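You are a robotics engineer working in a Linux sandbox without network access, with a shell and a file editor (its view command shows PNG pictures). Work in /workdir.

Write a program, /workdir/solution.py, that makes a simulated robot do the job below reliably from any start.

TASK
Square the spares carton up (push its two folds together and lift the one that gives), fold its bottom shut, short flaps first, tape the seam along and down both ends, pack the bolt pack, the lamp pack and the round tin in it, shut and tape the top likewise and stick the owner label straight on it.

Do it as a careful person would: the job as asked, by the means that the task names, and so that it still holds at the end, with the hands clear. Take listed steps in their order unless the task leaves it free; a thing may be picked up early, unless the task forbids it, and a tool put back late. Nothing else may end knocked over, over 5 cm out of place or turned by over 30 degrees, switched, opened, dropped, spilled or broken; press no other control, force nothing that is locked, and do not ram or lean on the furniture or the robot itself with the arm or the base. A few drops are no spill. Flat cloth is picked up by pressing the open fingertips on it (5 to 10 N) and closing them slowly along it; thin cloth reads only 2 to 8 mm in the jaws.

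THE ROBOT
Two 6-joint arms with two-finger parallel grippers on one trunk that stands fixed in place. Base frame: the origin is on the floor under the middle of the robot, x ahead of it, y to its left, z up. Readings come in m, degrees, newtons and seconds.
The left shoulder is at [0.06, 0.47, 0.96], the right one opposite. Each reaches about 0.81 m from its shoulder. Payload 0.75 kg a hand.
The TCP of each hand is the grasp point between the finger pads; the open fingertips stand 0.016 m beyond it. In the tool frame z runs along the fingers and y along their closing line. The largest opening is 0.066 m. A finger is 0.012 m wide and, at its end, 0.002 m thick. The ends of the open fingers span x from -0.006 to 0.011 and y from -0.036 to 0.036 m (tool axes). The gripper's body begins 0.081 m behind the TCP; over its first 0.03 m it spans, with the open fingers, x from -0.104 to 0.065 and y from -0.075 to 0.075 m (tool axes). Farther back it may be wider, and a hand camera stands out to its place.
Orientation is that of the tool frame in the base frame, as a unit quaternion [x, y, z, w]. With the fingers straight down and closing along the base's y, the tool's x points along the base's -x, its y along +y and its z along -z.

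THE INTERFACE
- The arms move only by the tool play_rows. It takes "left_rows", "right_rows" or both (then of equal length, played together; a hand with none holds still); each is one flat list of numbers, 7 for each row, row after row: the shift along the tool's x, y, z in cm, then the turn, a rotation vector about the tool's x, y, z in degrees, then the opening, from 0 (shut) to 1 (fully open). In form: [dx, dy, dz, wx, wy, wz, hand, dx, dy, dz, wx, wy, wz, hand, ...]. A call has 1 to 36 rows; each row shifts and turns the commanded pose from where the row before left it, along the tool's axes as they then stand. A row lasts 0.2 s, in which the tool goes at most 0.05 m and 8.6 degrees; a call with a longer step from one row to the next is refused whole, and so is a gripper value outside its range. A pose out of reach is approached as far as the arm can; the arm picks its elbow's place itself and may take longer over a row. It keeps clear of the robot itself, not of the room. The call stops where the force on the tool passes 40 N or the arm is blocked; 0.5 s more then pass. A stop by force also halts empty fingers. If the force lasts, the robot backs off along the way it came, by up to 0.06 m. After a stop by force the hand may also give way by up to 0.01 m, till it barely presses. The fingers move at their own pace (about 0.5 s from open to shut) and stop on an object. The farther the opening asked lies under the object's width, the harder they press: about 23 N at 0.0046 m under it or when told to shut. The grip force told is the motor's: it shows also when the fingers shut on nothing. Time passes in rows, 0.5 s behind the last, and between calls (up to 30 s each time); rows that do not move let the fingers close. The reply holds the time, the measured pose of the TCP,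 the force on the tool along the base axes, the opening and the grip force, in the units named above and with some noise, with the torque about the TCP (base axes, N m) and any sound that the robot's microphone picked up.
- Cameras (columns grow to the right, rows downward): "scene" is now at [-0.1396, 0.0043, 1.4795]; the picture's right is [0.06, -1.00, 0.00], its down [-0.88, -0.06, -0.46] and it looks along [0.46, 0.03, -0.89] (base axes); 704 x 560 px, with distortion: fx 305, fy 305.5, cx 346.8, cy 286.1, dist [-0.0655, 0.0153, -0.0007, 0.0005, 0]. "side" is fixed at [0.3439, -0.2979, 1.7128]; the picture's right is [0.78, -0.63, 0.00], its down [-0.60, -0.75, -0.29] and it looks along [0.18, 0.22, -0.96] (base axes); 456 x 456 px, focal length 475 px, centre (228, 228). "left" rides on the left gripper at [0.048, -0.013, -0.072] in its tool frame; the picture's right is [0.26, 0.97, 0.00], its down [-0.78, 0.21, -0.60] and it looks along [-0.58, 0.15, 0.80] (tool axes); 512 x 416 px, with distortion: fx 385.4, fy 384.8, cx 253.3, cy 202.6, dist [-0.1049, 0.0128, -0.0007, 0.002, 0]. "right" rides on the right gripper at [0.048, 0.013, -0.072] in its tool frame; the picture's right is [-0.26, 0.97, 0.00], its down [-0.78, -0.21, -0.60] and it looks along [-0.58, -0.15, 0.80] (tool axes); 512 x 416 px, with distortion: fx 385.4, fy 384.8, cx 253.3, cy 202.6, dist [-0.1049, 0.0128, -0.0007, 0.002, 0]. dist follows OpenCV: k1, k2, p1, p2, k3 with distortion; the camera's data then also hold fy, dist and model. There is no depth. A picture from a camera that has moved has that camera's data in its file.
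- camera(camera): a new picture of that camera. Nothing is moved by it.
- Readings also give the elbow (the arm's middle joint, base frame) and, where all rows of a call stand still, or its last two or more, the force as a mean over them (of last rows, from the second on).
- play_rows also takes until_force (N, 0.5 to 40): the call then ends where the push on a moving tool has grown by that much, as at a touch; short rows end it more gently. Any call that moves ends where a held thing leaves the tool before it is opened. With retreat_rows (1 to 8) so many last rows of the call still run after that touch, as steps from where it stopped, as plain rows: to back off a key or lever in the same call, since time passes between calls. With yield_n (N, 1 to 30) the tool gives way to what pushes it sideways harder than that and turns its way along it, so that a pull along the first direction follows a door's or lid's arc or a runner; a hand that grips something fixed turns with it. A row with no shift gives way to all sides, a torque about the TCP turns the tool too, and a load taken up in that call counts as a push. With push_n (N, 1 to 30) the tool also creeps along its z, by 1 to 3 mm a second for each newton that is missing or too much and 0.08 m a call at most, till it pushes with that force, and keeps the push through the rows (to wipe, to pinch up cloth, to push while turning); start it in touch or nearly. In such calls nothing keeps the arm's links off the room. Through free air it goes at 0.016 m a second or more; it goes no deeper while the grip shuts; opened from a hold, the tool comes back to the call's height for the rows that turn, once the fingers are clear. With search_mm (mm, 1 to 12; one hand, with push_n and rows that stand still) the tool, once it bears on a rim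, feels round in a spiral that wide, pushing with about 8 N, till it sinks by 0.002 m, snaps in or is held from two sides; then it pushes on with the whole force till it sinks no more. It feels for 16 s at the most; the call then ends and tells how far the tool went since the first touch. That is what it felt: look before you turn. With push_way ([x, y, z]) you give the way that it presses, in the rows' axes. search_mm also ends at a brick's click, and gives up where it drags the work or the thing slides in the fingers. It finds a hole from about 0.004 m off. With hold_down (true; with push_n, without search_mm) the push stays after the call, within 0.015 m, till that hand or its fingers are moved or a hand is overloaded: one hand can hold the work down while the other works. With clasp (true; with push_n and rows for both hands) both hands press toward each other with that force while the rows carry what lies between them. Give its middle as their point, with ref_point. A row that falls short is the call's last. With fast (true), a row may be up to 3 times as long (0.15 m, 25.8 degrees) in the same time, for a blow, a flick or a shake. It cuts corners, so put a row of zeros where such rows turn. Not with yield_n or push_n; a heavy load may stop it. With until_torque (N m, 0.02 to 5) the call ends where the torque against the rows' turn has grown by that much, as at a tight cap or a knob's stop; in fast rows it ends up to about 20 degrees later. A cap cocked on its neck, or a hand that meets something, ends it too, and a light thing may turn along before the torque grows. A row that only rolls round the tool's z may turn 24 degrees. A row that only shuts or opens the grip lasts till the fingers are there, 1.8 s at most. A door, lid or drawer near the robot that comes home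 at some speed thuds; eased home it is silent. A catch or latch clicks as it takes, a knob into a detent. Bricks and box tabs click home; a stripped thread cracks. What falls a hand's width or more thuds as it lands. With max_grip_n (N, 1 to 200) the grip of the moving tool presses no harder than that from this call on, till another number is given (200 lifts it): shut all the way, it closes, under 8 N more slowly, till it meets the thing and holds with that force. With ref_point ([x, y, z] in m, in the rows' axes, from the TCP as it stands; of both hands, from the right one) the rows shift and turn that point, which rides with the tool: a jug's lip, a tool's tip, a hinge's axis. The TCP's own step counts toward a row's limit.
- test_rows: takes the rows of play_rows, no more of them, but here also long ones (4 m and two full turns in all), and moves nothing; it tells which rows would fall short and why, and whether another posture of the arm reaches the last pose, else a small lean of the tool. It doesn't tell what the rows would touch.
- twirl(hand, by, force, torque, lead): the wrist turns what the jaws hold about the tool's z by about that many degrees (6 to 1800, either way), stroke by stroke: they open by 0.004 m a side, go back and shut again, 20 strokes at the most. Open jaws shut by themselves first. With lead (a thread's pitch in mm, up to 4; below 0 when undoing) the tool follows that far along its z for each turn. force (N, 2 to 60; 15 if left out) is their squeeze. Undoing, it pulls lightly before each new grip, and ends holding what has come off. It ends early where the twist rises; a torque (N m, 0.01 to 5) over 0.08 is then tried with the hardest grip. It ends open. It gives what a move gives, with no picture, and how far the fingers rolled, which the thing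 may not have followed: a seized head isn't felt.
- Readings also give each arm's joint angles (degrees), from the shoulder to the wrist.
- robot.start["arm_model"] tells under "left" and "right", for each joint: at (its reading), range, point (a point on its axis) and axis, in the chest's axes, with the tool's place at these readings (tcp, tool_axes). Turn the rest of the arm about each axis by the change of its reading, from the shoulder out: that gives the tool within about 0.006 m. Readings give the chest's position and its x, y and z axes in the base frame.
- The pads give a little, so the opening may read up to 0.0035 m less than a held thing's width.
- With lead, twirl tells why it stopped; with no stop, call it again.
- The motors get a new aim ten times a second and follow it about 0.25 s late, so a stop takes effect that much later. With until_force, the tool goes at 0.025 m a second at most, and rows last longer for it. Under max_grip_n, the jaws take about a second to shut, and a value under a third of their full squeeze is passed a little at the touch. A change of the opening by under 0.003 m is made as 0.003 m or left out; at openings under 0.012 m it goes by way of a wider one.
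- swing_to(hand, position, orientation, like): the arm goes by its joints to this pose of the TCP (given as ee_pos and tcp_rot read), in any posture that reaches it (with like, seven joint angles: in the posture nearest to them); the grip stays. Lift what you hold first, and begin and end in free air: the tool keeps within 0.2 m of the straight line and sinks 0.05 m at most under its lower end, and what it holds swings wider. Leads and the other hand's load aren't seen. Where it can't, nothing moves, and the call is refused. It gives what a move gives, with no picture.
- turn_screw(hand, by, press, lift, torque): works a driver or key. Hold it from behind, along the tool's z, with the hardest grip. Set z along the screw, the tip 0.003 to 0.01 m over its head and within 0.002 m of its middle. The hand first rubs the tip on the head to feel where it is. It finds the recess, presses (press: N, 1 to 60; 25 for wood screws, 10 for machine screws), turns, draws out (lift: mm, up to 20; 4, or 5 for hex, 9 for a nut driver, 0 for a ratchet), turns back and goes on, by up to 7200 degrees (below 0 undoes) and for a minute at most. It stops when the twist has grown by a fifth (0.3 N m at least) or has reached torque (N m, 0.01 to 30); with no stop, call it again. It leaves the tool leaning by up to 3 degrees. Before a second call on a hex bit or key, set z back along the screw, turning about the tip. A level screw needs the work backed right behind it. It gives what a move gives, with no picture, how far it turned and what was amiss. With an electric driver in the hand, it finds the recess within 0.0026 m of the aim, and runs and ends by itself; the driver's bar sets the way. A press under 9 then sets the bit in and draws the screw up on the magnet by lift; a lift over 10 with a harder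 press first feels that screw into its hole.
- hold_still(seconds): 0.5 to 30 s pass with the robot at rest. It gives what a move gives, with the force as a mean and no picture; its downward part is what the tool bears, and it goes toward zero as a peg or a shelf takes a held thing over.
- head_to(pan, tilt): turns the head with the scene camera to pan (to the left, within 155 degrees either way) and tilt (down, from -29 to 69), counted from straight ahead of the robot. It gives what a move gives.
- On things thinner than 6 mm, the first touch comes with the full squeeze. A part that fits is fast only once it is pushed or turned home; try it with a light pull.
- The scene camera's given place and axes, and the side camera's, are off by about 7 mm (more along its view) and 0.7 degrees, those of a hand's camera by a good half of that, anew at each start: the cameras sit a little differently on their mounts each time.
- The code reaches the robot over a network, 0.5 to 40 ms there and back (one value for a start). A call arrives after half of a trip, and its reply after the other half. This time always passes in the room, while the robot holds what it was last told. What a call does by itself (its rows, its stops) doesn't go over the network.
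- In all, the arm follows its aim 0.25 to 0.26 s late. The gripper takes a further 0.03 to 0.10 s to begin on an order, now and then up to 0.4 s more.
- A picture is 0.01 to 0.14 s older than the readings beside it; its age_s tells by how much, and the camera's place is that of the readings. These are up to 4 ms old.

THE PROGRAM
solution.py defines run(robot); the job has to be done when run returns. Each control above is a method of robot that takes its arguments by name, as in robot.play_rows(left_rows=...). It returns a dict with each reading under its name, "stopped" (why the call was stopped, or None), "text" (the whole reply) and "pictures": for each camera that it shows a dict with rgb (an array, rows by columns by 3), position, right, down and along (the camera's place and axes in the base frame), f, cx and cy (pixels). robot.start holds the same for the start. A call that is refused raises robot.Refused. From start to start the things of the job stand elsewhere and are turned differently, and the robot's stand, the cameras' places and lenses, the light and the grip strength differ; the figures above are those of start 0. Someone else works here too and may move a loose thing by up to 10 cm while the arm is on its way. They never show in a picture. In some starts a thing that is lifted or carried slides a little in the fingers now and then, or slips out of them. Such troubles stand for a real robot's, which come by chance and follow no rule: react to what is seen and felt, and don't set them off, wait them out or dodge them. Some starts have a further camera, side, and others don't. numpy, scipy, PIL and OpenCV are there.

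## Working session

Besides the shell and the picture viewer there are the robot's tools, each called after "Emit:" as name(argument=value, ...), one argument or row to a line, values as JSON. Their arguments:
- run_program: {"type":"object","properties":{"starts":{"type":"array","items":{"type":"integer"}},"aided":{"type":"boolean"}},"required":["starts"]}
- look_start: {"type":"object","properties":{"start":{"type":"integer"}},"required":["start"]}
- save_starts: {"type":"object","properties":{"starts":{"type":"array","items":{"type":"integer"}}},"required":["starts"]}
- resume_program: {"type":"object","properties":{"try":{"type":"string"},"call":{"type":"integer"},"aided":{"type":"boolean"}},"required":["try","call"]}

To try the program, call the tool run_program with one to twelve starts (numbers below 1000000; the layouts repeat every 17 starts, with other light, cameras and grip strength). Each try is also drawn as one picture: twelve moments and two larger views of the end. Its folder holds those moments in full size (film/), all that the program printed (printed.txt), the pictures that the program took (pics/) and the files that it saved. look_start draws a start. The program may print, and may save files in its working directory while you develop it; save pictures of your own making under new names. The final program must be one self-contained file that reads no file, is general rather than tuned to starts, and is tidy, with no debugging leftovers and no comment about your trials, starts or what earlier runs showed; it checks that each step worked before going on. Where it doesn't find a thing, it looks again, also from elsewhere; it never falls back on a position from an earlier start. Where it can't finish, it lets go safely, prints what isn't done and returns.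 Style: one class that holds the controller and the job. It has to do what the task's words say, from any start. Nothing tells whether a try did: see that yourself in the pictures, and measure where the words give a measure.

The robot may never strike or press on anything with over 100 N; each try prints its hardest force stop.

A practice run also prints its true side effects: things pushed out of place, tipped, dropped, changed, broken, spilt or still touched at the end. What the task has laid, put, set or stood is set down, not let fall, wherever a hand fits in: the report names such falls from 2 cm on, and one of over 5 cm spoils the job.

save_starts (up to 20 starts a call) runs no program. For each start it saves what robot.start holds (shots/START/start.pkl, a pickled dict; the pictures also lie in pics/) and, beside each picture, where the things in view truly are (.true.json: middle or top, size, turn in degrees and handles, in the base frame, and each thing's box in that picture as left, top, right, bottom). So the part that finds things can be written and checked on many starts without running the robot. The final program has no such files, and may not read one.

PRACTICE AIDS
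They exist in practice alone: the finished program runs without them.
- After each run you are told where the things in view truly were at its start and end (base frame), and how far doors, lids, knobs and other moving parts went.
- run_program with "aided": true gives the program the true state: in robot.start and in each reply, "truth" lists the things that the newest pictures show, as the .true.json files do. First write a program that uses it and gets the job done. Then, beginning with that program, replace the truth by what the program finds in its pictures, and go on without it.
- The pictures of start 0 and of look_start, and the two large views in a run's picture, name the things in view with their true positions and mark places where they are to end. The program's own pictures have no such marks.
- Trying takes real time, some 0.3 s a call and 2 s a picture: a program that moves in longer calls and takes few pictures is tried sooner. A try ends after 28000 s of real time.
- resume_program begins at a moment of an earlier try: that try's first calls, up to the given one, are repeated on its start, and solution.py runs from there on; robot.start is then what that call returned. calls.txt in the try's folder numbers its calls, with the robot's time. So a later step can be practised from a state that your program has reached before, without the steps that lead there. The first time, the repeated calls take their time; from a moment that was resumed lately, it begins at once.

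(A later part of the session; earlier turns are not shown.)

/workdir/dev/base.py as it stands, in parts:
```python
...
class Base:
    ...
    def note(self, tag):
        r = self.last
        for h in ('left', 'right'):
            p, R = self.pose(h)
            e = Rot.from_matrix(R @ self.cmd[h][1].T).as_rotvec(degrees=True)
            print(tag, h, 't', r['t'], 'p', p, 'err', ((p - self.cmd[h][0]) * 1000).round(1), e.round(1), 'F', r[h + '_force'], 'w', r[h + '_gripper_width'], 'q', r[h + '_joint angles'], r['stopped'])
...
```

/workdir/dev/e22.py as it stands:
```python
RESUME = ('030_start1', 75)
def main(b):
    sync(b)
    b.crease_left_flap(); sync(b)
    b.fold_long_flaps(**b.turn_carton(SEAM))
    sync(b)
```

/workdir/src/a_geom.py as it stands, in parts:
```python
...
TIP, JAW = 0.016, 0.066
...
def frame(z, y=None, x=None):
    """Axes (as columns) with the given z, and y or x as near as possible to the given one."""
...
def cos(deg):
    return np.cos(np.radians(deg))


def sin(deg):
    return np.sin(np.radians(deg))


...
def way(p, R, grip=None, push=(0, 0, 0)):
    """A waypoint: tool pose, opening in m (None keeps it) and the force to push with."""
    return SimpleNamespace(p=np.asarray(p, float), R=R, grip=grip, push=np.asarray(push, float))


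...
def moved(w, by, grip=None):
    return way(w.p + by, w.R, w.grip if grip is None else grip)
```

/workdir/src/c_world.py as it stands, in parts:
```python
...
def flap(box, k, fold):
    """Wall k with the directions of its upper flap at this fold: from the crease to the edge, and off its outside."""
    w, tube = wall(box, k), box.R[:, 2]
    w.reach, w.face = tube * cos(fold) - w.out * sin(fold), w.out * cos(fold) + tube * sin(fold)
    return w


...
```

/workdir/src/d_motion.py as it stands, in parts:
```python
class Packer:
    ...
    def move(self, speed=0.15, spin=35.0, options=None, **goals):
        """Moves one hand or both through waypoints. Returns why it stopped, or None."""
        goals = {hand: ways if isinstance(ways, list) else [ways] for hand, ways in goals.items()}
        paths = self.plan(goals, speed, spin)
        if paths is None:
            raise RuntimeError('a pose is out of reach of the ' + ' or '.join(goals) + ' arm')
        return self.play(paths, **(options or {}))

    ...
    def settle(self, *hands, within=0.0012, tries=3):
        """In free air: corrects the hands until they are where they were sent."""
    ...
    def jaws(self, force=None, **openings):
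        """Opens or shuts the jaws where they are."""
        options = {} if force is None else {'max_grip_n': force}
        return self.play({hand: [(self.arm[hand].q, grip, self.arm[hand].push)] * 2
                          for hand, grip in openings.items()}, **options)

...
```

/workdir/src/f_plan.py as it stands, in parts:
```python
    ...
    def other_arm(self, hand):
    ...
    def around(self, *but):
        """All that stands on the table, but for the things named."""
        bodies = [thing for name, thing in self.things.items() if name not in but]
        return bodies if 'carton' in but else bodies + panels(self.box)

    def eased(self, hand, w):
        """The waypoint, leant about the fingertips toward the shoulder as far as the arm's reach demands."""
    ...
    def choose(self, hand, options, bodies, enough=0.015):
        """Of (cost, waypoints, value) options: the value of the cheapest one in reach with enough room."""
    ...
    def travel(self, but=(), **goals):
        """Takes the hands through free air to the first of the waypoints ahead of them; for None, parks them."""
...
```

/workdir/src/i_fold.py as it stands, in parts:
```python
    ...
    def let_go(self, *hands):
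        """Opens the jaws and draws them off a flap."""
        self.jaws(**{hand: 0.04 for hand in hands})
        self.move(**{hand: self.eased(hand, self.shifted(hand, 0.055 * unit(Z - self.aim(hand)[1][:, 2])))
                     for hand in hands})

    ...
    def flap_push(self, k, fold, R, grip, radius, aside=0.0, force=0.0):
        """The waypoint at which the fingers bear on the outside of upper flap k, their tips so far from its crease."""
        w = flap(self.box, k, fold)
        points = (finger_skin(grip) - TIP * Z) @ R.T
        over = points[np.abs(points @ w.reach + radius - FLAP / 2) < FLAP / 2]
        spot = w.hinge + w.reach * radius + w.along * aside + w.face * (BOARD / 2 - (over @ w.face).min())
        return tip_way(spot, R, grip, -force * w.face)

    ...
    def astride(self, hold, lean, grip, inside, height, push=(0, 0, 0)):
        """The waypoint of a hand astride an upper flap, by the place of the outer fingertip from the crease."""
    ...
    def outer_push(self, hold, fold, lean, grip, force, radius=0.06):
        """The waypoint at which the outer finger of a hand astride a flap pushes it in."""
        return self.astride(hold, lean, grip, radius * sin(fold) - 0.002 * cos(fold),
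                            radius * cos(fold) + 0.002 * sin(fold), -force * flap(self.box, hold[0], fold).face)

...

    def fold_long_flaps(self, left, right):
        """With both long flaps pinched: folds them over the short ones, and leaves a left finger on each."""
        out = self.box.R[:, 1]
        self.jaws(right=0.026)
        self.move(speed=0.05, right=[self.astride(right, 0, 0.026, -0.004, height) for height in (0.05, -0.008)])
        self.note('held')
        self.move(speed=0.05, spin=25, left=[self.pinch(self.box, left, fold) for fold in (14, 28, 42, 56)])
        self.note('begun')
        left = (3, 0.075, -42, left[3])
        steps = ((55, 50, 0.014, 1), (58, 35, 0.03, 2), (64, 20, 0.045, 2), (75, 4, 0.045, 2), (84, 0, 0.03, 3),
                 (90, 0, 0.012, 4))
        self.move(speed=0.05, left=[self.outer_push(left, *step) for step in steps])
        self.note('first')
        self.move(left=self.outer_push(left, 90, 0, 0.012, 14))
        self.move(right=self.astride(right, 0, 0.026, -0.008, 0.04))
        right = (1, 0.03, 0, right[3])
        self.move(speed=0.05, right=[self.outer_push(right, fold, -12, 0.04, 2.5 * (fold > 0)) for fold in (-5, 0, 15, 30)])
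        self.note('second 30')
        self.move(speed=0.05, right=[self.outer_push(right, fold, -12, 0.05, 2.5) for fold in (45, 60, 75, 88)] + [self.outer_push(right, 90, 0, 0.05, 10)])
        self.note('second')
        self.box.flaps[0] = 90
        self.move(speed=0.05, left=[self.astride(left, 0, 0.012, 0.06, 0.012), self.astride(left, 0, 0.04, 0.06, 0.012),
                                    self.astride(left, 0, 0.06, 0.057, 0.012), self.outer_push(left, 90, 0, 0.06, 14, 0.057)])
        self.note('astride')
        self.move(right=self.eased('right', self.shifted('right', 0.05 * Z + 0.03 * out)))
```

View /workdir/runs/035_start1/film.png

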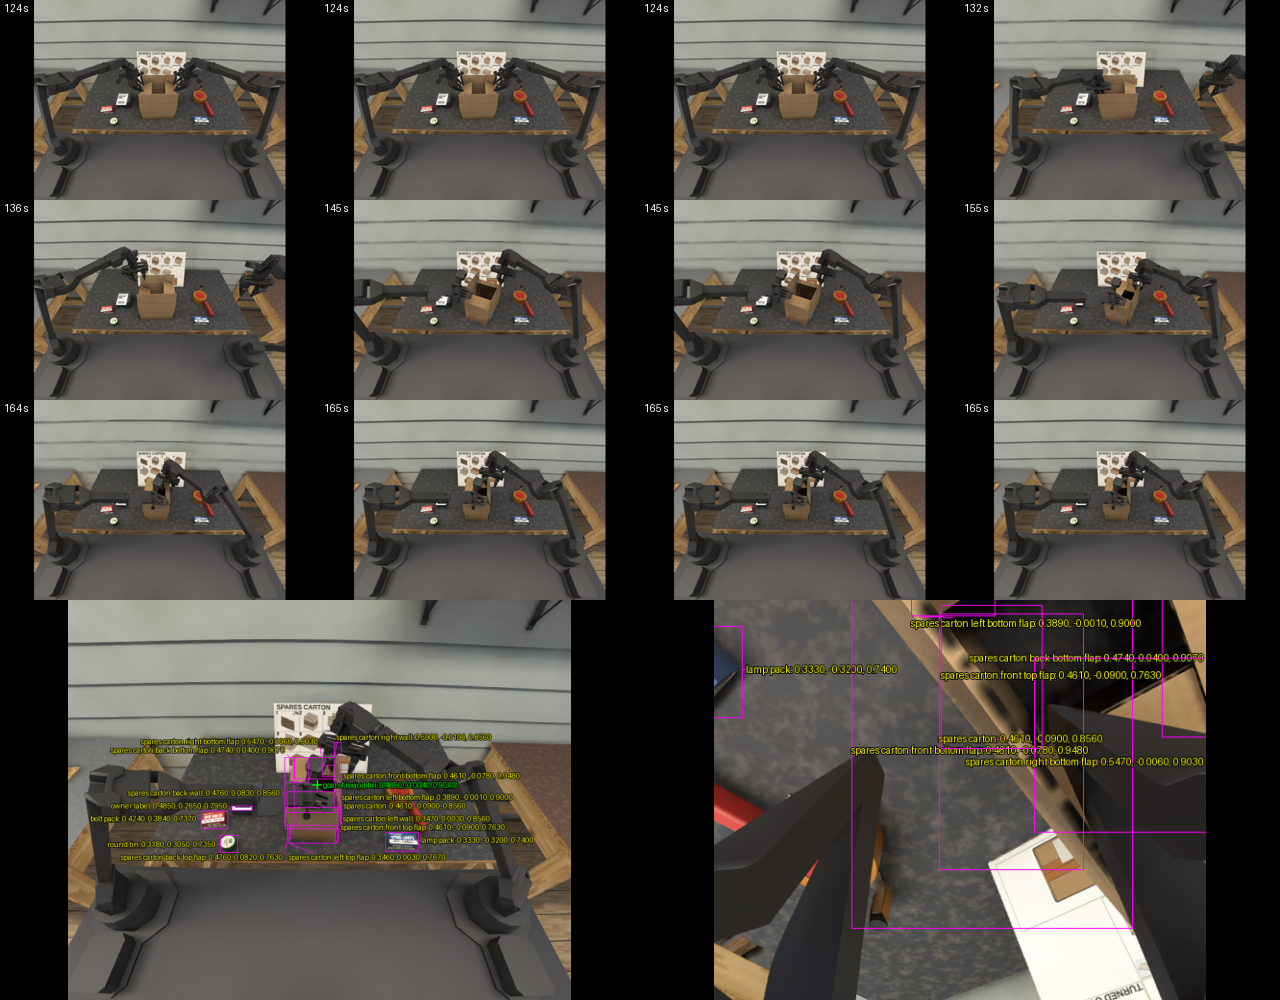

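```bash
cd /workdir && cat runs/035_start1/calls.txt | tail -30 | cut -c1-200
```

```text
70 113.5 s play_rows
71 117.3 s play_rows
72 122.0 s play_rows
73 124.2 s play_rows
74 124.2 s camera
75 124.2 s camera
76 124.2 s camera
77 124.3 s camera
78 127.8 s play_rows
79 132.4 s play_rows
80 133.3 s play_rows
81 136.4 s play_rows
82 136.4 s camera
83 136.5 s camera
84 139.9 s play_rows
85 141.3 s play_rows
86 142.6 s play_rows
87 145.3 s play_rows
88 146.4 s play_rows
89 148.4 s play_rows
90 151.3 s play_rows
91 155.0 s play_rows
92 155.8 s play_rows
93 156.7 s play_rows
94 159.4 s play_rows
95 161.9 s play_rows
96 163.9 s play_rows
97 165.1 s play_rows
98 165.1 s camera
99 165.1 s camera
```

```bash
cd /workdir
python3 - <<'E'
s=open('src/i_fold.py').read()
i=s.index('    def fold_long_flaps')
s=s[:i]+'''    def fold_over_edge(self, hand, k, along):
        """Folds a long flap with the inner finger of the open hand; the outer one ends on the wall, as a stop."""
        w, options = flap(self.box, k, -34), []
        for side, slant in itertools.product((1, -1), range(-36, 37, 9)):
            R = frame(w.along * sin(slant) - w.reach * cos(slant), y=side * w.face)
            arc = [self.flap_push(k, fold, R, JAW, 0.054, along, 2.5 * (fold > 0)) for fold in (-12, *range(0, 91, 15))]
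            ways = [moved(arc[0], 0.03 * Z)] + arc
            options.append((1e-4 * abs(slant), ways, ways))
        ways = self.choose(hand, options, self.other_arm(hand) + self.around('carton'))
        self.travel(**{hand: ways})
        self.settle(hand, within=0.003)
        self.move(speed=0.06, **{hand: ways[1:] + [way(ways[-1].p, ways[-1].R, push=-6 * Z)]})
        self.box.flaps[0, k] = 90
        self.note('folded')
        return ways

    def fold_long_flaps(self, left, right):
        """With both long flaps pinched: folds them over the short ones, and leaves a left finger on each."""
        self.let_go('left')
        self.jaws(right=0.026)
        self.move(speed=0.05, right=[self.astride(right, 0, 0.026, -0.004, height) for height in (0.05, -0.012)])
        self.box.flaps[0, 2] = 90
        self.note('held')
        first = self.fold_over_edge('left', 3, -0.06)
        self.move(right=self.eased('right', self.astride(right, 0, 0.026, -0.012, 0.11)))
        second = self.fold_over_edge('right', 1, 0.06)
        self.move(speed=0.08, left=[moved(w, 0) for w in first[-2:3:-1]])
        self.box.flaps[0, 3] = 45
        hold = (3, 0.03, -42, 1)
        ways = [self.outer_push(hold, fold, 0, 0.06, 2 * (fold > 50), 0.057) for fold in (30, 45, 60, 75, 90)]
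        self.travel(left=[moved(ways[0], 0.03 * Z)] + ways)
        self.move(speed=0.06, left=ways + [way(ways[-1].p, ways[-1].R, push=-12 * Z)])
        self.box.flaps[0] = 90
        self.note('astride')
        self.move(right=moved(second[3], 0))
'''
s=s.replace('''        """The waypoint at which the fingers bear on the outside of upper flap k, their tips so far from its crease."""
        w = flap(self.box, k, fold)
''','''        """The waypoint at which the fingers bear on the outside of upper flap k, a tip so far from its crease."""
        w = flap(self.box, k, fold)
        radius -= abs(R[:, 1] @ w.reach) * grip / 2
''')
open('src/i_fold.py','w').write(s)
E
cat dev/fake.py dev/truth.py; ./mk dev/e22.py; timeout 200 python3 dev/fake.py
```

```text
import sys, os, pickle, glob
os.makedirs('/tmp/fake', exist_ok=True); os.chdir('/tmp/fake')
exec(compile(open('/workdir/solution.py').read(), 'solution.py', 'exec'))
import linecache; linecache.cache['solution.py'] = (0, None, open('/workdir/solution.py').readlines(), 'solution.py')
class Fake:
    class Refused(Exception): pass
    def __init__(s):
        S = pickle.load(open(glob.glob(f'/workdir/runs/{RESUME[0]}*/states.pkl')[0], 'rb'))
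        st = pickle.loads(S[max(n for n in S if n <= RESUME[1])])
        s.pics = pickle.load(open('/workdir/shots/0/start.pkl', 'rb'))['pictures']
        s.c = {h: list(st['arm'][h].command) + [st['arm'][h].grip, st['arm'][h].q] for h in HANDS}; s.t = 0
        s.start = s.reply()
    def reply(s):
        r = dict(stopped=None, text='', pictures=s.pics, t=s.t)
        for h, c in s.c.items():
            q = ik(h, c[0], c[1], c[3])
            if q is not None: c[3] = q
            r.update({h + '_ee_pos': c[0], h + '_tcp_rot': Rotation.from_matrix(c[1]).as_quat(), h + '_gripper_width': max(c[2], 0.003), h + '_force': np.zeros(3), h + '_moment': np.zeros(3), h + '_joint angles': np.insert(c[3], 2, 0)})
        return r
    def play_rows(s, **k):
        for h, c in s.c.items():
            rows = np.reshape(k.get(h + '_rows', []), (-1, 7))
            for r in rows:
                c[:3] = c[0] + c[1] @ r[:3] / 100, c[1] @ turned(r[3:6]), r[6] * JAW
        s.t += 0.7 + 0.2 * max(len(k.get(h + '_rows', [])) for h in HANDS) / 7
        return s.reply()
    def camera(s, **k): return s.reply()
    head_to = hold_still = camera
if len(sys.argv) < 2: Dev.see = lambda self, tag, *a, **k: print(self.robot.n, tag, end=', ') or {}
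LEAST = []; PALM = {}
_play = Dev.play
def _p(self, paths, **o):
    keep = {h: (self.arm[h].q, self.arm[h].grip) for h in HANDS}; m = 1
    for k in range(max(map(len, paths.values()))):
        for h, path in paths.items(): self.arm[h].q, self.arm[h].grip = path[min(k, len(path) - 1)][:2]
        m = min(m, self.room('left', self.arm['left'].q, self.arm['left'].grip, self.other_arm('left')), self.room('right', self.arm['right'].q, self.arm['right'].grip, self.other_arm('right')))
        for h in paths:
            p, R = self.placed(h, self.arm[h].q)
            for i, part in enumerate(panels(self.box) + list(FURNITURE) + list(self.things.values()) if self.box else []):
                g = min(gap(p + PALM_SKIN @ R.T, [part]), gap(self.links(h, self.arm[h].q), [part]) - 0.04)
                if g < 0.006: PALM[self.robot.n, h[0], i] = min(PALM.get((self.robot.n, h[0], i), 99), round(float(g) * 1000))
    for h in HANDS: self.arm[h].q, self.arm[h].grip = keep[h]
    if m < 0.015: LEAST.append((self.robot.n, round(float(m), 3)))
    return _play(self, paths, **o)
Dev.play = _p
FAKE = True; QUIET = False
f = Fake(); t = time.time(); run(f); print('\nrobot time', round(f.t), 'cpu', round(time.time() - t))
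print('least room between the arms', LEAST, 'palm', PALM)

def true_box(T):
    names = ('left', 'back', 'right', 'front')
    flaps = [[T.get(f'{n} {e} flap', {}).get('now', 0) for n in names] for e in ('top', 'bottom')]
    def pairs(skew):
        P = panels(carton(np.zeros(3), np.eye(3), skew, flaps)); A = []; B = []
        for k, n in enumerate(names):
            t = T.get('' if n == 'front' else n + ' wall')
            if t: A.append(P[k].p); B.append(t['centre'])
            for j, e in enumerate(('top', 'bottom')):
                t, f = T.get(f'{n} {e} flap'), P[4 + 4 * j + k]
                if t: A += [f.p, f.p - f.R[:, 1] * FLAP / 2]; B += [t['centre'], t['pivot']]
        return np.array(A), np.array(B)
    sk = [180 - t['now'] if n == 'back wall' else t['now'] for n, t in T.items() if n.endswith(' wall')]
    best = None
    for skew in sk[:1] or range(2, 179):
        A, B = pairs(skew)
        if len(A) < 4: return None
        u, _, vt = np.linalg.svd((B - B.mean(0)).T @ (A - A.mean(0)))
        R = u @ np.diag([1, 1, np.linalg.det(u @ vt)]) @ vt; p = B.mean(0) - R @ A.mean(0)
        e = np.abs(A @ R.T + p - B).max()
        if best is None or e < best[0]: best = (e, carton(p, R, skew, flaps))
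    c = best[1]; c.err = best[0]
    if c.R[2, 2] < -0.7:
        c.R = c.R @ rx(180); c.skew = 180 - c.skew; c.flaps = c.flaps[::-1][:, [0, 3, 2, 1]]
    if c.R[2, 2] > 0.7 and c.R[:, 0] @ (Y - 0.8 * X) < 0:
        c.R = c.R @ rz(180); c.flaps = c.flaps[:, [2, 3, 0, 1]]
    return c
def show(c):
    return f"C{(c.p*1000).round().astype(int)} h{heading(c.R[:,0]):.0f} r{np.degrees(np.arcsin(c.R[2,0])):.0f} t{np.degrees(np.arccos(min(1,c.R[2,2]))):.0f} s{c.skew:.0f}"
def true_things(T):
    out = {}
    for n, k in (('bolt pack', 'bolt pack'), ('lamp pack', 'lamp pack'), ('round tin', 'round tin'), ('label feeder', 'feeder'), ('owner label', 'label'), ('red tape gun', 'gun')):
        if n in T: out[k] = body(T[n]['centre'], rz(T[n]['yaw']), T[n]['size'])
    return out
def seed(b, s):
    import glob, json
    T = {}
    for f in glob.glob(f'/workdir/shots/{s}/pics/*.true.json'):
        for t in json.load(open(f))['things']: T[t['name'].replace('spares carton', '').strip()] = t
    T.update(b.T())
    b.box, b.things = true_box(T), true_things(T)
    b.things['leaflet'] = body((b.box.p[0] + 0.32, 0, 0.85), np.eye(3), (0.12, 0.44, 0.27))
75 sync, chose left room 0.0100 cost 0.0012
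81 squeezed, 82 sync, chose left room 0.0150 cost 0.0045
chose right room 0.0150 cost 0.0000
88 pinched, 93 held, chose left room 0.0150 cost 0.0018
98 folded, chose right room 0.0150 cost 0.0000
104 folded, 107 astride, 108 sync, 
robot time 66 cpu 2
least room between the arms [] palm {(92, 'r', 5): 0, (97, 'l', 7): -2, (103, 'r', 5): 1, (106, 'l', 7): 1}
```

```bash
cd /workdir && cat src/b_camera.py src/e_see.py dev/e13.py dev/e14.py
```

```text
# ------------------------------------------------------------------- cameras

def mounted(hand, error=np.zeros(6)):
    """Place and axes of a hand's camera in the tool frame."""
    s = SIDE[hand]
    axes = frame([-0.5772, -0.1531 * s, 0.8021], y=[-0.7752, -0.2062 * s, -0.5972])
    return np.array([0.0485, 0.0128 * s, -0.0725]) + error[:3], turned(error[3:]) @ axes


def looking(hand, eye, target, up):
    """The tool pose whose camera looks from the eye at the target, the picture's bottom toward `up`."""
    c, C = mounted(hand)
    R = frame(np.subtract(target, eye), y=up) @ C.T
    return way(eye - R @ c, R)


def view_of(picture):
    u, _, vt = np.linalg.svd(np.column_stack([picture['right'], picture['down'], picture['along']]))
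    K = np.array([[picture['f'], 0, picture['cx']], [0, picture.get('fy', picture['f']), picture['cy']], [0, 0, 1.0]])
    return SimpleNamespace(rgb=np.ascontiguousarray(picture['rgb']), p=np.array(picture['position'], float), R=u @ vt,
                           K=K, dist=np.array(picture.get('dist', np.zeros(5)), float),
                           free=np.ones(picture['rgb'].shape[:2], np.uint8))


def project(view, points):
    c = (np.asarray(points, float) - view.p) @ view.R
    depth = np.maximum(c[..., 2], 1e-3)
    x, y = c[..., 0] / depth, c[..., 1] / depth
    k1, k2, p1, p2, k3 = view.dist
    r2 = np.minimum(x * x + y * y, 2.5)
    k = 1 + r2 * (k1 + r2 * (k2 + r2 * k3))
    xs, ys = np.clip(x, -2, 2), np.clip(y, -2, 2)
    u = x * k + 2 * p1 * xs * ys + p2 * (r2 + 2 * xs * xs)
    v = y * k + p1 * (r2 + 2 * ys * ys) + 2 * p2 * xs * ys
    return np.stack([u * view.K[0, 0] + view.K[0, 2], v * view.K[1, 1] + view.K[1, 2]], -1)


def rays(view, pixels):
    flat = cv2.undistortPointsIter(np.asarray(pixels, float).reshape(-1, 1, 2), view.K, view.dist, None, None,
                                   (3, 20, 1e-6))[:, 0]
    return np.column_stack([flat, np.ones(len(flat))]) @ view.R.T


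def on_level(view, pixels, z):
    d = rays(view, pixels)
    return view.p + d * ((z - view.p[2]) / np.minimum(d[:, 2], -1e-3))[:, None]


def sample(image, pixels):
    """Bilinear samples of an image, zero outside it."""
    flat = np.clip(np.asarray(pixels, np.float32), -9, 9999).reshape(-1, 2)
    padded = np.resize(flat, (-(-len(flat) // 512), 512, 2))
    values = cv2.remap(image, padded[..., 0], padded[..., 1], cv2.INTER_LINEAR)
    return values.reshape(-1, *image.shape[2:])[:len(flat)].reshape(*np.shape(pixels)[:-1], *image.shape[2:])


def level_grid(x0, x1, y0, y1, z, step):
    return np.stack(np.broadcast_arrays(np.arange(x1, x0, -step)[:, None], np.arange(y1, y0, -step)[None], z), -1)


def finger_points(opening):
    """The corners of both fingers in the tool frame."""
    one = np.array([[x, y, z] for z, xs, ys in ((TIP, (-0.002, 0.009), (0, 0.002)),
                                               (-0.036, (-0.023, 0.026), (0.003, 0.025)),
                                               (-0.055, (-0.028, 0.030), (0.004, 0.027)),
                                               (-0.078, (-0.021, 0.021), (0.006, 0.027)))
                    for x in xs for y in ys]) + [0, opening / 2, 0]
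    return one, one * [1, -1, 1]


def block(xs, ys, zs):
    return np.array([[x, y, z] for x in xs for y in ys for z in zs], float)


HAND_BLOCKS = (block((-0.024, 0.024), (-0.075, 0.075), (-0.102, -0.078)),
               block((0.024, 0.066), (-0.022, 0.022), (-0.097, -0.074)),
               block((-0.106, -0.035), (-0.025, 0.025), (-0.150, -0.098)),
               block((-0.035, 0.028), (-0.035, 0.035), (-0.215, -0.100)))


def peak(a, b, c):
    """Where the parabola through three neighbouring values tops, from the middle one."""
    return 0.5 * (a - c) / np.minimum(a - 2 * b + c, -1e-9)


def outline_mask(view, points, grow=0):
    """The picture of the convex body with these corners."""
    mask = np.zeros(view.free.shape, np.uint8)
    points = np.asarray(points)
    t = np.linspace(0, 1, 9)[:, None, None, None]
    dense = (points[:, None] * t + points[None] * (1 - t)).reshape(-1, 3)
    dense = dense[(dense - view.p) @ view.R[:, 2] > 0.004]
    if len(dense) > 2:
        hull = cv2.convexHull(np.clip(project(view, dense), -5000, 5000).round().astype(np.int32))
        cv2.fillConvexPoly(mask, hull, 1)
        if grow:
            cv2.polylines(mask, [hull], True, 1, 2 * grow)
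    return mask


def grain(view, grid, fine, coarse):
    """The table's mottling as seen from above, and where the bare table shows."""
    pixels = project(view, grid)
    rgb = sample(view.rgb, pixels).astype(np.float32)
    soft = cv2.GaussianBlur(rgb, (0, 0), 2 * fine)
    top = soft.max(2)
    seen = (sample(view.free * 255, pixels) > 250) & (top - soft.min(2) < 0.3 * top + 4)
    seen &= (grid - view.p) @ -Z > 0.4 * np.linalg.norm(grid - view.p, axis=-1)
    if seen.any():
        seen &= top < 1.9 * np.median(top[seen])
    level = np.log(rgb.mean(2) + 8)

    def blur(sigma):
        weight = seen.astype(np.float32)
        return cv2.GaussianBlur(level * weight, (0, 0), sigma) / (cv2.GaussianBlur(weight, (0, 0), sigma) + 1e-3)

    return (blur(fine) - blur(coarse)) * seen, seen.astype(np.uint8)


def table_matches(views):
    """Spots of the table seen in two views: the views' numbers and the rays in each camera's axes."""
    step = 0.0015
    grid = level_grid(0.18, 0.98, -0.7, 0.7, TABLE, step)
    sift, found = cv2.SIFT_create(1200, contrastThreshold=0.02), []
    for view in views:
        texture, seen = grain(view, grid, 0.7, 14)
        keys, codes = sift.detectAndCompute(np.clip(128 + 450 * texture, 0, 255).astype(np.uint8),
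                                            cv2.erode(seen, np.ones((9, 9))))
        at = np.array([key.pt for key in keys]).reshape(-1, 2)
        spots = grid[0, 0] - step * np.column_stack([at[:, 1], at[:, 0], np.zeros(len(at))])
        found.append((spots[:, :2].astype(np.float32), (spots - view.p) @ view.R, codes))
    matcher, matches = cv2.BFMatcher(), []
    for i, (spots_i, rays_i, codes_i) in enumerate(found):
        for j, (spots_j, rays_j, codes_j) in enumerate(found[:i]):
            if min(len(spots_i), len(spots_j)) < 20:
                continue
            near = ((np.abs(spots_i[:, None, 0] - spots_j[None, :, 0]) < 0.11)
                    & (np.abs(spots_i[:, None, 1] - spots_j[None, :, 1]) < 0.11)).astype(np.uint8)
            pairs = np.array([(m[0].queryIdx, m[0].trainIdx) for m in matcher.knnMatch(codes_i, codes_j, 2, mask=near)
                              if len(m) == 2 and m[0].distance < 0.75 * m[1].distance])
            if len(pairs) < 14:
                continue
            H, inliers = cv2.findHomography(spots_i[pairs[:, 0]], spots_j[pairs[:, 1]], cv2.RANSAC, 0.0012)
            if H is not None and inliers.sum() >= 14:
                pairs = pairs[inliers.ravel() > 0]
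                matches += [(i, j, rays_i[a], rays_j[b]) for a, b in pairs[::-(-len(pairs) // 40)]]
    return [np.array(column) for column in zip(*matches)]


    # ----------------------------------------------------------- calibration

    def look(self, camera):
        """A new picture, with the camera's true place and the robot's own parts masked."""
        view = view_of(self.robot.camera(camera=camera)['pictures'][camera])
        view.camera = camera
        if camera == 'scene':
            self.mask_arms(view)
        else:
            view.read, view.opening = self.read_joints(camera), self.width(camera)
            self.place_camera(view)
            self.mask_arms(view)
        return view

    def camera_pose(self, hand, read):
        p, R = self.placed(hand, read + self.arm[hand].offset)
        c, C = mounted(hand, self.arm[hand].mount)
        return p + R @ c, R @ C

    def place_camera(self, view):
        view.p, view.R = self.camera_pose(view.camera, view.read)

    def arm_parts(self, hand, q, opening):
        """The arm as convex bodies, the fingers first."""
        p, R, points, axes = chain(hand, q)
        p, points = p + self.arm[hand].shift, points + self.arm[hand].shift
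        parts = [p + corners @ R.T for corners in (*finger_points(opening), *HAND_BLOCKS)]
        for a, b in ((points[3], points[2]), (points[2], points[1])):
            axes = frame(b - a, y=rz(SIDE[hand] * q[0]) @ Y)
            parts.append(a + block((-0.04, 0.04), (-0.04, 0.04), (-0.03, np.linalg.norm(b - a) + 0.03)) @ axes.T)
        return parts

    def mask_arms(self, view):
        if view.camera == 'scene' and self.head is not None:
            view.p, view.R = self.head
        for hand in HANDS:
            parts = self.arm_parts(hand, self.joints(hand), self.width(hand))
            own = hand == view.camera
            for corners in parts[:2] if own else parts:
                grow = (30 if self.head is None else 9) if own else 2 if view.camera == 'scene' else 6
                view.free &= 1 - outline_mask(view, corners, grow)

    def park(self, *hands):
        self.swing(**{hand: (PARKED, None) for hand in hands})
        self.trim(*hands, gain=0.5)

    def survey(self):
        """Looks the table over with both hands, and works out where the hands and cameras truly are."""
        self.reply = self.robot.head_to(pan=0, tilt=50)
        self.park(*HANDS)
        scene, views = self.look('scene'), []
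        for q in SURVEY:
            self.swing(left=(q, JAW), right=(q, JAW))
            self.trim(*HANDS, gain=0.3)
            views += [self.look(hand) for hand in HANDS]
        self.park(*HANDS)
        self.calibrate_arms(views)
        self.calibrate_head(scene, views)
        return scene, views

    def calibrate_arms(self, views):
        first, second, ray1, ray2 = table_matches(views)
        spread = np.tile([1, 0.5, 0.5, 3, 3, 3, 0.005, 0.005, 0.005, 0.3, 0.3, 0.3, 0.001, 0.001, 0.002], 2)
        aims = {hand: self.arm[hand].q - self.arm[hand].offset for hand in HANDS}

        def misfit(x):
            for hand, values in zip(HANDS, np.split(x * spread, 2)):
                self.arm[hand].offset, self.arm[hand].mount, self.arm[hand].shift = np.split(values, [6, 12])
            p, R = (np.array(a) for a in zip(*(self.camera_pose(view.camera, view.read) for view in views)))

            def spot(k, ray):
                d = np.einsum('nij,nj->ni', R[k], ray)
                return (p[k] + d * ((TABLE - p[k, 2]) / d[:, 2])[:, None])[:, :2]

            return np.concatenate([(spot(first, ray1) - spot(second, ray2)).ravel() / 0.002, x])

        x = np.zeros(len(spread))
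        for scale in (10.0, 0.5):
            x = least_squares(misfit, x, loss='soft_l1', f_scale=scale, max_nfev=12).x
        miss = 0.002 * np.median(np.abs(misfit(x)))
        if miss > 0.0015:
            raise RuntimeError('the hand cameras disagree about the table')
        for hand in HANDS:
            self.arm[hand].q = aims[hand] + self.arm[hand].offset
        for view in views:
            self.place_camera(view)
        return miss, len(first)

    def calibrate_head(self, scene, views):
        """Fits the scene camera to the table as the hand cameras saw it."""
        step, half = 0.002, 22
        grid = level_grid(0.12, 1.05, -0.75, 0.75, TABLE, step)
        textures, seen = (np.sum(a, 0, dtype=np.float32) for a in zip(*(grain(v, grid, 1.4, 10) for v in views)))
        known = textures / np.maximum(seen, 1)
        p, R = scene.p, scene.R
        spread = np.array([0.008, 0.008, 0.008, 0.7, 0.7, 0.7])
        for reach in (22, 3):
            texture, bare = grain(scene, grid, 0.8, 10)
            spots, pixels = [], []
            edge = half + reach
            for i in range(edge, grid.shape[0] - edge, 18):
                for j in range(edge, grid.shape[1] - edge, 18):
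                    patch = np.s_[i - half:i + half + 1, j - half:j + half + 1]
                    if ((seen[patch] > 0) & (bare[patch] > 0)).mean() < 0.85:
                        continue
                    score = cv2.matchTemplate(texture[i - edge:i + edge + 1, j - edge:j + edge + 1], known[patch],
                                              cv2.TM_CCOEFF_NORMED)
                    a, b = np.unravel_index(score.argmax(), score.shape)
                    if score[a, b] > 0.55 and 0 < min(a, b) and max(a, b) < 2 * reach:
                        shift = np.array([a + peak(*score[a - 1:a + 2, b]), b + peak(*score[a, b - 1:b + 2]), reach])
                        spots.append(grid[i, j])
                        pixels.append(project(scene, grid[i, j] - step * (shift - reach)))
            if len(spots) < 20:
                raise RuntimeError('the scene camera does not show enough of the table')
            spots, pixels = np.array(spots), np.array(pixels)

            def misfit(x, keep):
                scene.p, scene.R = p + (x * spread)[:3], turned((x * spread)[3:]) @ R
                return np.concatenate([(project(scene, spots[keep]) - pixels[keep]).ravel() / 0.3, x])

            x, keep, every = np.zeros(6), np.ones(len(spots), bool), slice(None)
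            for limit in (4.0, 1.5, 1.0):
                x = least_squares(misfit, x, loss='soft_l1', f_scale=0.7, args=(keep,), max_nfev=30).x
                miss = np.linalg.norm(misfit(x, every)[:-6].reshape(-1, 2), axis=1)
                keep = miss < max(limit, np.median(miss))
        self.head = (scene.p, scene.R)
        return x * spread, keep.sum(), len(keep), np.median(miss) * 0.3

RESUME = ('011_start4', 32)
def gun(b):
    t = b.T().get('red tape gun')
    if t: print('   gun', t['centre'], t['yaw'], t['tilt'], t['foot_top_z'], t.get('handles'))
def main(b):
    g = np.array([0.565, -0.376, 0.749]); G = rz(-3)
    Rg = ry(-30) @ DOWN; pg = np.array([-0.045, -0.018, 0.0])
    def W(c, G, grip=None): return way(c + G @ pg + [0, 0, 0.002], G @ Rg, grip)
    b.move(right=[W(g + 0.08 * Z, G, 0.05)]); b.settle('right')
    b.move(right=[W(g, G, 0.05)], speed=0.06); b.see('at', ['right'], ['right'])
    b.jaws(right=0); b.see('shut', [], ['right']); gun(b)
    b.arm['right'].load = (0.3, Rg.T @ np.array([0.06, 0.015, 0]))
    b.move(right=W(g + 0.03 * Z, G), speed=0.04); b.see('up3', ['scene'], ['right']); gun(b)
    b.move(right=W(g + 0.12 * Z, G), speed=0.06); b.see('up12', [], ['right']); gun(b)
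    print(b.reply['right_moment'])
    b.move(right=W(g + 0.2 * Z, G), speed=0.06); b.see('up20', ['scene', 'right'], ['right']); gun(b)
    b.move(right=W(g + 0.17 * Z, G), speed=0.06); b.see('up17', [], ['right']); gun(b)
    print(b.reply['right_moment'])
    b.reply = b.robot.hold_still(seconds=5); gun(b)
RESUME = ('019_start4', 45)
def gun(b):
    t = b.T().get('red tape gun')
    if t:
        p, R = b.pose('right')
        print('   gun in hand', ((np.array(t['centre']) - p) @ R @ Rg.T * 1000).round(), ((np.array(t['handles'][0]) - p) @ R @ Rg.T * 1000).round(), t['foot_top_z'], b.reply['right_moment'], [t for t in b.robot.truth if 'tape' in t['name'] and 'gun' not in t['name']])
Rg = ry(-30) @ DOWN; pg = np.array([-0.045, -0.016, 0.002]); roller = np.array([0.142, -0.051, 0])
def main(b):
    t = -X
    def W(at, lam, push=(0, 0, 0)):
        gx, gy = -(Z * cos(lam) + t * sin(lam)), -(t * cos(lam) - Z * sin(lam))
        G = np.column_stack([gx, gy, np.cross(gx, gy)])
        return way(np.array(at) + G @ (pg - roller), G @ ry(-3) @ Rg, None, push)
    b.arm['right'].load = (0.36, Rg.T @ np.array([0.07, 0.015, 0]))
    RL = rx(-35) @ frame(-Z, x=-Y)
    w = W([0.55, -0.07, 0.85], 30)
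    print(b.solve('right', w.p, w.R), b.arm['right'].q)
    b.move(right=w); b.see('turned', ['scene'], ['right']); gun(b)
    b.move(left=[tip_way([0.47, 0.08, 0.8], RL), tip_way([0.47, 0.08, 0.74], RL)], right=W([0.55, -0.07, 0.76], 30))
    b.settle(*HANDS); b.see('above', ['scene']); gun(b)
    b.move(left=tip_way([0.47, 0.08, 0.731], RL, None, (0, 0, -12)), right=W([0.55, -0.07, 0.746], 30, (0, 0, -6)), speed=0.02); b.see('down'); gun(b)
    for x in (0.53, 0.50, 0.46, 0.42):
        b.move(right=W([x, -0.07, 0.746], 30, (0, 0, -6)), speed=0.04); b.see(f'x{x}', [], ['right']); gun(b)
    b.see('rolled', ['scene', 'left'])
    b.move(right=W([0.39, -0.07, 0.776], 30), speed=0.04); b.see('lifted', ['scene', 'left'], ['right']); gun(b)
    for lam in (10, 0, -10, -20, -30):
        b.move(right=W([0.39, -0.07, 0.776], lam), speed=0.04); b.see(f'lam{lam}', ['left'], ['right']); gun(b)
    b.move(right=W([0.37, -0.07, 0.796], -30), speed=0.04); b.see('pulled', ['scene', 'left'], ['right']); gun(b)
```

Emit:
resume_program(
  try="030_start1",
  call=75,
  aided=true,
)

```text
start 1: the program ran to its end; ended at 180 s after 28 calls; force stops 2, the hardest at 45 N; side effects: spares carton back bottom is still touched; spares carton front bottom is still touched; picture: runs/036_start1/film.png
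truly, at the start (base frame, m): spares carton middle [0.445, 0.05, 0.722], turned -90.0 degrees; bolt pack middle [0.424, 0.384, 0.737], turned -80.0 degrees; spares carton inside top [0.4, 0.05, 0.808], turned -90.0 degrees; lamp pack middle [0.333, -0.32, 0.74], turned -93.0 degrees; round tin middle [0.318, 0.305, 0.735], turned -167.0 degrees; owner label middle [0.485, 0.265, 0.795], turned -90.0 degrees; spares carton back bottom flap middle [0.351, -0.12, 0.732], turned to 0.0 degrees (shut 90.0, open 0.0); label feeder middle [0.511, 0.265, 0.757], turned -90.0 degrees; spares carton left bottom flap middle [0.355, 0.085, 0.729], turned to 0.0 degrees (shut 90.0, open 0.0); spares carton left wall middle [0.445, 0.085, 0.729], turned to 2.0 degrees (shut 90.0, open 0.0); spares carton front bottom flap middle [0.351, 0.05, 0.722], turned to 0.0 degrees (shut 90.0, open 0.0); spares carton back wall middle [0.445, -0.12, 0.732], turned to 178.0 degrees (shut 90.0, open 0.0); spares carton left top flap middle [0.535, 0.085, 0.729], turned to 0.0 degrees (shut 90.0, open 0.0); spares carton front top flap middle [0.539, 0.05, 0.722], turned to 0.0 degrees (shut 90.0, open 0.0); spares carton back top flap middle [0.539, -0.12, 0.732], turned to 0.0 degrees (shut 90.0, open 0.0)
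truly, at the end (base frame, m): spares carton middle [0.454, -0.245, 0.861], turned -9.0 degrees; bolt pack middle [0.424, 0.384, 0.737], turned -80.0 degrees; spares carton inside top [0.465, -0.159, 0.906], turned -9.0 degrees; lamp pack middle [0.333, -0.32, 0.74], turned -93.0 degrees; round tin middle [0.318, 0.305, 0.735], turned -167.0 degrees; owner label middle [0.485, 0.265, 0.795], turned -90.0 degrees; spares carton back bottom flap middle [0.469, -0.078, 0.954], turned to 8.3 degrees (shut 90.0, open 0.0); spares carton front bottom flap middle [0.449, -0.251, 0.954], turned to -8.1 degrees (shut 90.0, open 0.0); spares carton back wall middle [0.474, -0.072, 0.861], turned to 87.8 degrees (shut 90.0, open 0.0); spares carton left bottom flap middle [0.385, -0.145, 0.9], turned to 95.8 degrees (shut 90.0, open 0.0); spares carton right bottom flap middle [0.543, -0.173, 0.93], turned to 64.5 degrees (shut 90.0, open 0.0); spares carton left wall middle [0.344, -0.14, 0.856], turned to 92.2 degrees (shut 90.0, open 0.0); spares carton right wall middle [0.584, -0.177, 0.866], turned to 92.2 degrees (shut 90.0, open 0.0); spares carton back top flap middle [0.478, -0.074, 0.767], turned to 1.3 degrees (shut 90.0, open 0.0); spares carton left top flap middle [0.346, -0.14, 0.766], turned to -1.3 degrees (shut 90.0, open 0.0); spares carton front top flap middle [0.458, -0.246, 0.767], turned to -0.1 degrees (shut 90.0, open 0.0)
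truly, parts that move: spares carton back bottom flap turns from 90 (shut) to 0 (open) degrees: 0 at the start, -0.5 to 11.7 on the way, 8.3 at the end; spares carton left bottom flap turns from 90 (shut) to 0 (open) degrees: 0 at the start, 0 to 172 on the way, 95.8 at the end; spares carton left wall turns from 90 (shut) to 0 (open) degrees: 2 at the start, 2 to 92.2 on the way, 92.2 at the end; spares carton front bottom flap turns from 90 (shut) to 0 (open) degrees: 0 at the start, -8.6 to 10.2 on the way, -8.1 at the end; spares carton back wall turns from 90 (shut) to 0 (open) degrees: 178 at the start, 87.8 to 178 on the way, 87.8 at the end; spares carton left top flap turns from 90 (shut) to 0 (open) degrees: 0 at the start, -1.4 to 0 on the way, -1.3 at the end; spares carton front top flap turns from 90 (shut) to 0 (open) degrees: 0 at the start, -8.5 to 4.9 on the way, -0.1 at the end; spares carton back top flap turns from 90 (shut) to 0 (open) degrees: 0 at the start, -1.4 to 13.9 on the way, 1.3 at the end
#77 sync | C[439 -10 856] h92 r-0 t0 s92 ft2 lb65 rb64
chose left room 0.0100 cost 0.0012
#80 squeezed L[447 110 895]e[-1 -3 3]F[8 -9 1]w6 R[294 -471 1059]e[0 0 0]F[5 2 2]w56 | C[440 -7 856] h93 r-0 t0 s93 lb172 rb64
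#83 sync | C[440 0 856] h93 r0 t0 s93 lb121 rb64
chose left room 0.0150 cost 0.0045
chose right room 0.0150 cost 0.0000
#86 pinched L[521 94 968]e[-1 1 -3]F[5 -1 5]w3 R[355 -75 975]e[-1 1 -1]F[0 1 1]w3 | C[439 0 857] h93 r-0 t0 s92 lb107 rb64
#91 held L[374 77 1023]e[1 0 1]F[0 0 -4]w40 R[475 -150 920]e[2 2 9]F[5 4 13]w26 | C[451 -49 856] h156 r-0 t0 s92 lb97 rb91
chose left room 0.0150 cost 0.0018
#93 folded L[554 31 923]e[35 42 -19]F[-5 15 2]w65 R[473 -154 919]e[0 -3 8]F[-2 -3 14]w28 | C[448 -55 856] h156 r0 t0 s92 bb8 fb3 ft5 lb97 rb92
chose right room 0.0150 cost 0.0000
   #96 stopped in row 1 (right hand): the force on the tool passed its limit at 45 N
   #97 stopped in row 19 (right hand): the force on the tool passed its limit at 41 N
#97 folded L[515 -9 918]e[-4 2 -24]F[8 -6 1]w66 R[459 -122 981]e[0 0 0]F[-1 -2 5]w66 | C[463 -134 855] h176 r0 t1 s92 bt14 fb10 ft-8 lb96 rb64
#100 astride L[436 -15 933]e[27 21 6]F[1 13 27]w58 R[472 -142 982]e[13 -20 0]F[0 -12 8]w66 | C[473 -147 856] h175 r-0 t0 s90 bb5 bt4 fb7 ft-2 lb96 rb65
#103 sync | C[464 -159 861] h171 r-2 t2 s88 bb8 fb-8 lb96 rb64
```

```bash
cd /workdir
python3 - <<'E'
s=open('src/i_fold.py').read()
s=s.replace('''            arc = [self.flap_push(k, fold, R, JAW, 0.054, along, 2.5 * (fold > 0)) for fold in (-12, *range(0, 91, 15))]
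''','''            arc = [self.flap_push(k, fold, R, JAW, np.interp(fold, (45, 90), (0.07, 0.054)), along, 6 * (fold > 0))
                   for fold in (-12, *range(0, 91, 15))]
''')
s=s.replace("push=-6 * Z)]})","push=-8 * Z)]})")
s=s.replace("(0.05, -0.012)])","(0.05, -0.01)])")
s=s.replace("self.outer_push(hold, fold, 0, 0.06, 2 * (fold > 50), 0.057) for fold in (30, 45, 60, 75, 90)]","self.outer_push(hold, fold, 0, 0.055, max(0, fold - 45) / 7.5, 0.06) for fold in (30, 45, 60, 75, 90)]")
s=s.replace("push=-12 * Z)])","push=-15 * Z)])")
s=s.replace('''        self.move(speed=0.06, **{hand: ways[1:] + [way''','''        self.move(speed=0.06, **{hand: ways[1:5]}); self.note('30')
        self.move(speed=0.06, **{hand: ways[5:7]}); self.note('60')
        self.move(speed=0.06, **{hand: ways[7:] + [way''')
open('src/i_fold.py','w').write(s)
E
./mk dev/e22.py; timeout 200 python3 dev/fake.py
```

```text
75 sync, chose left room 0.0100 cost 0.0012
81 squeezed, 82 sync, chose left room 0.0150 cost 0.0045
chose right room 0.0150 cost 0.0000
88 pinched, 93 held, chose left room 0.0150 cost 0.0018
98 30, 99 60, 100 folded, chose right room 0.0150 cost 0.0000
106 30, 107 60, 108 folded, 111 astride, 112 sync, 
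robot time 69 cpu 2
least room between the arms [] palm {(92, 'r', 5): 0, (98, 'l', 7): -1, (99, 'l', 7): -2, (107, 'r', 5): 1, (110, 'l', 7): 1}
```

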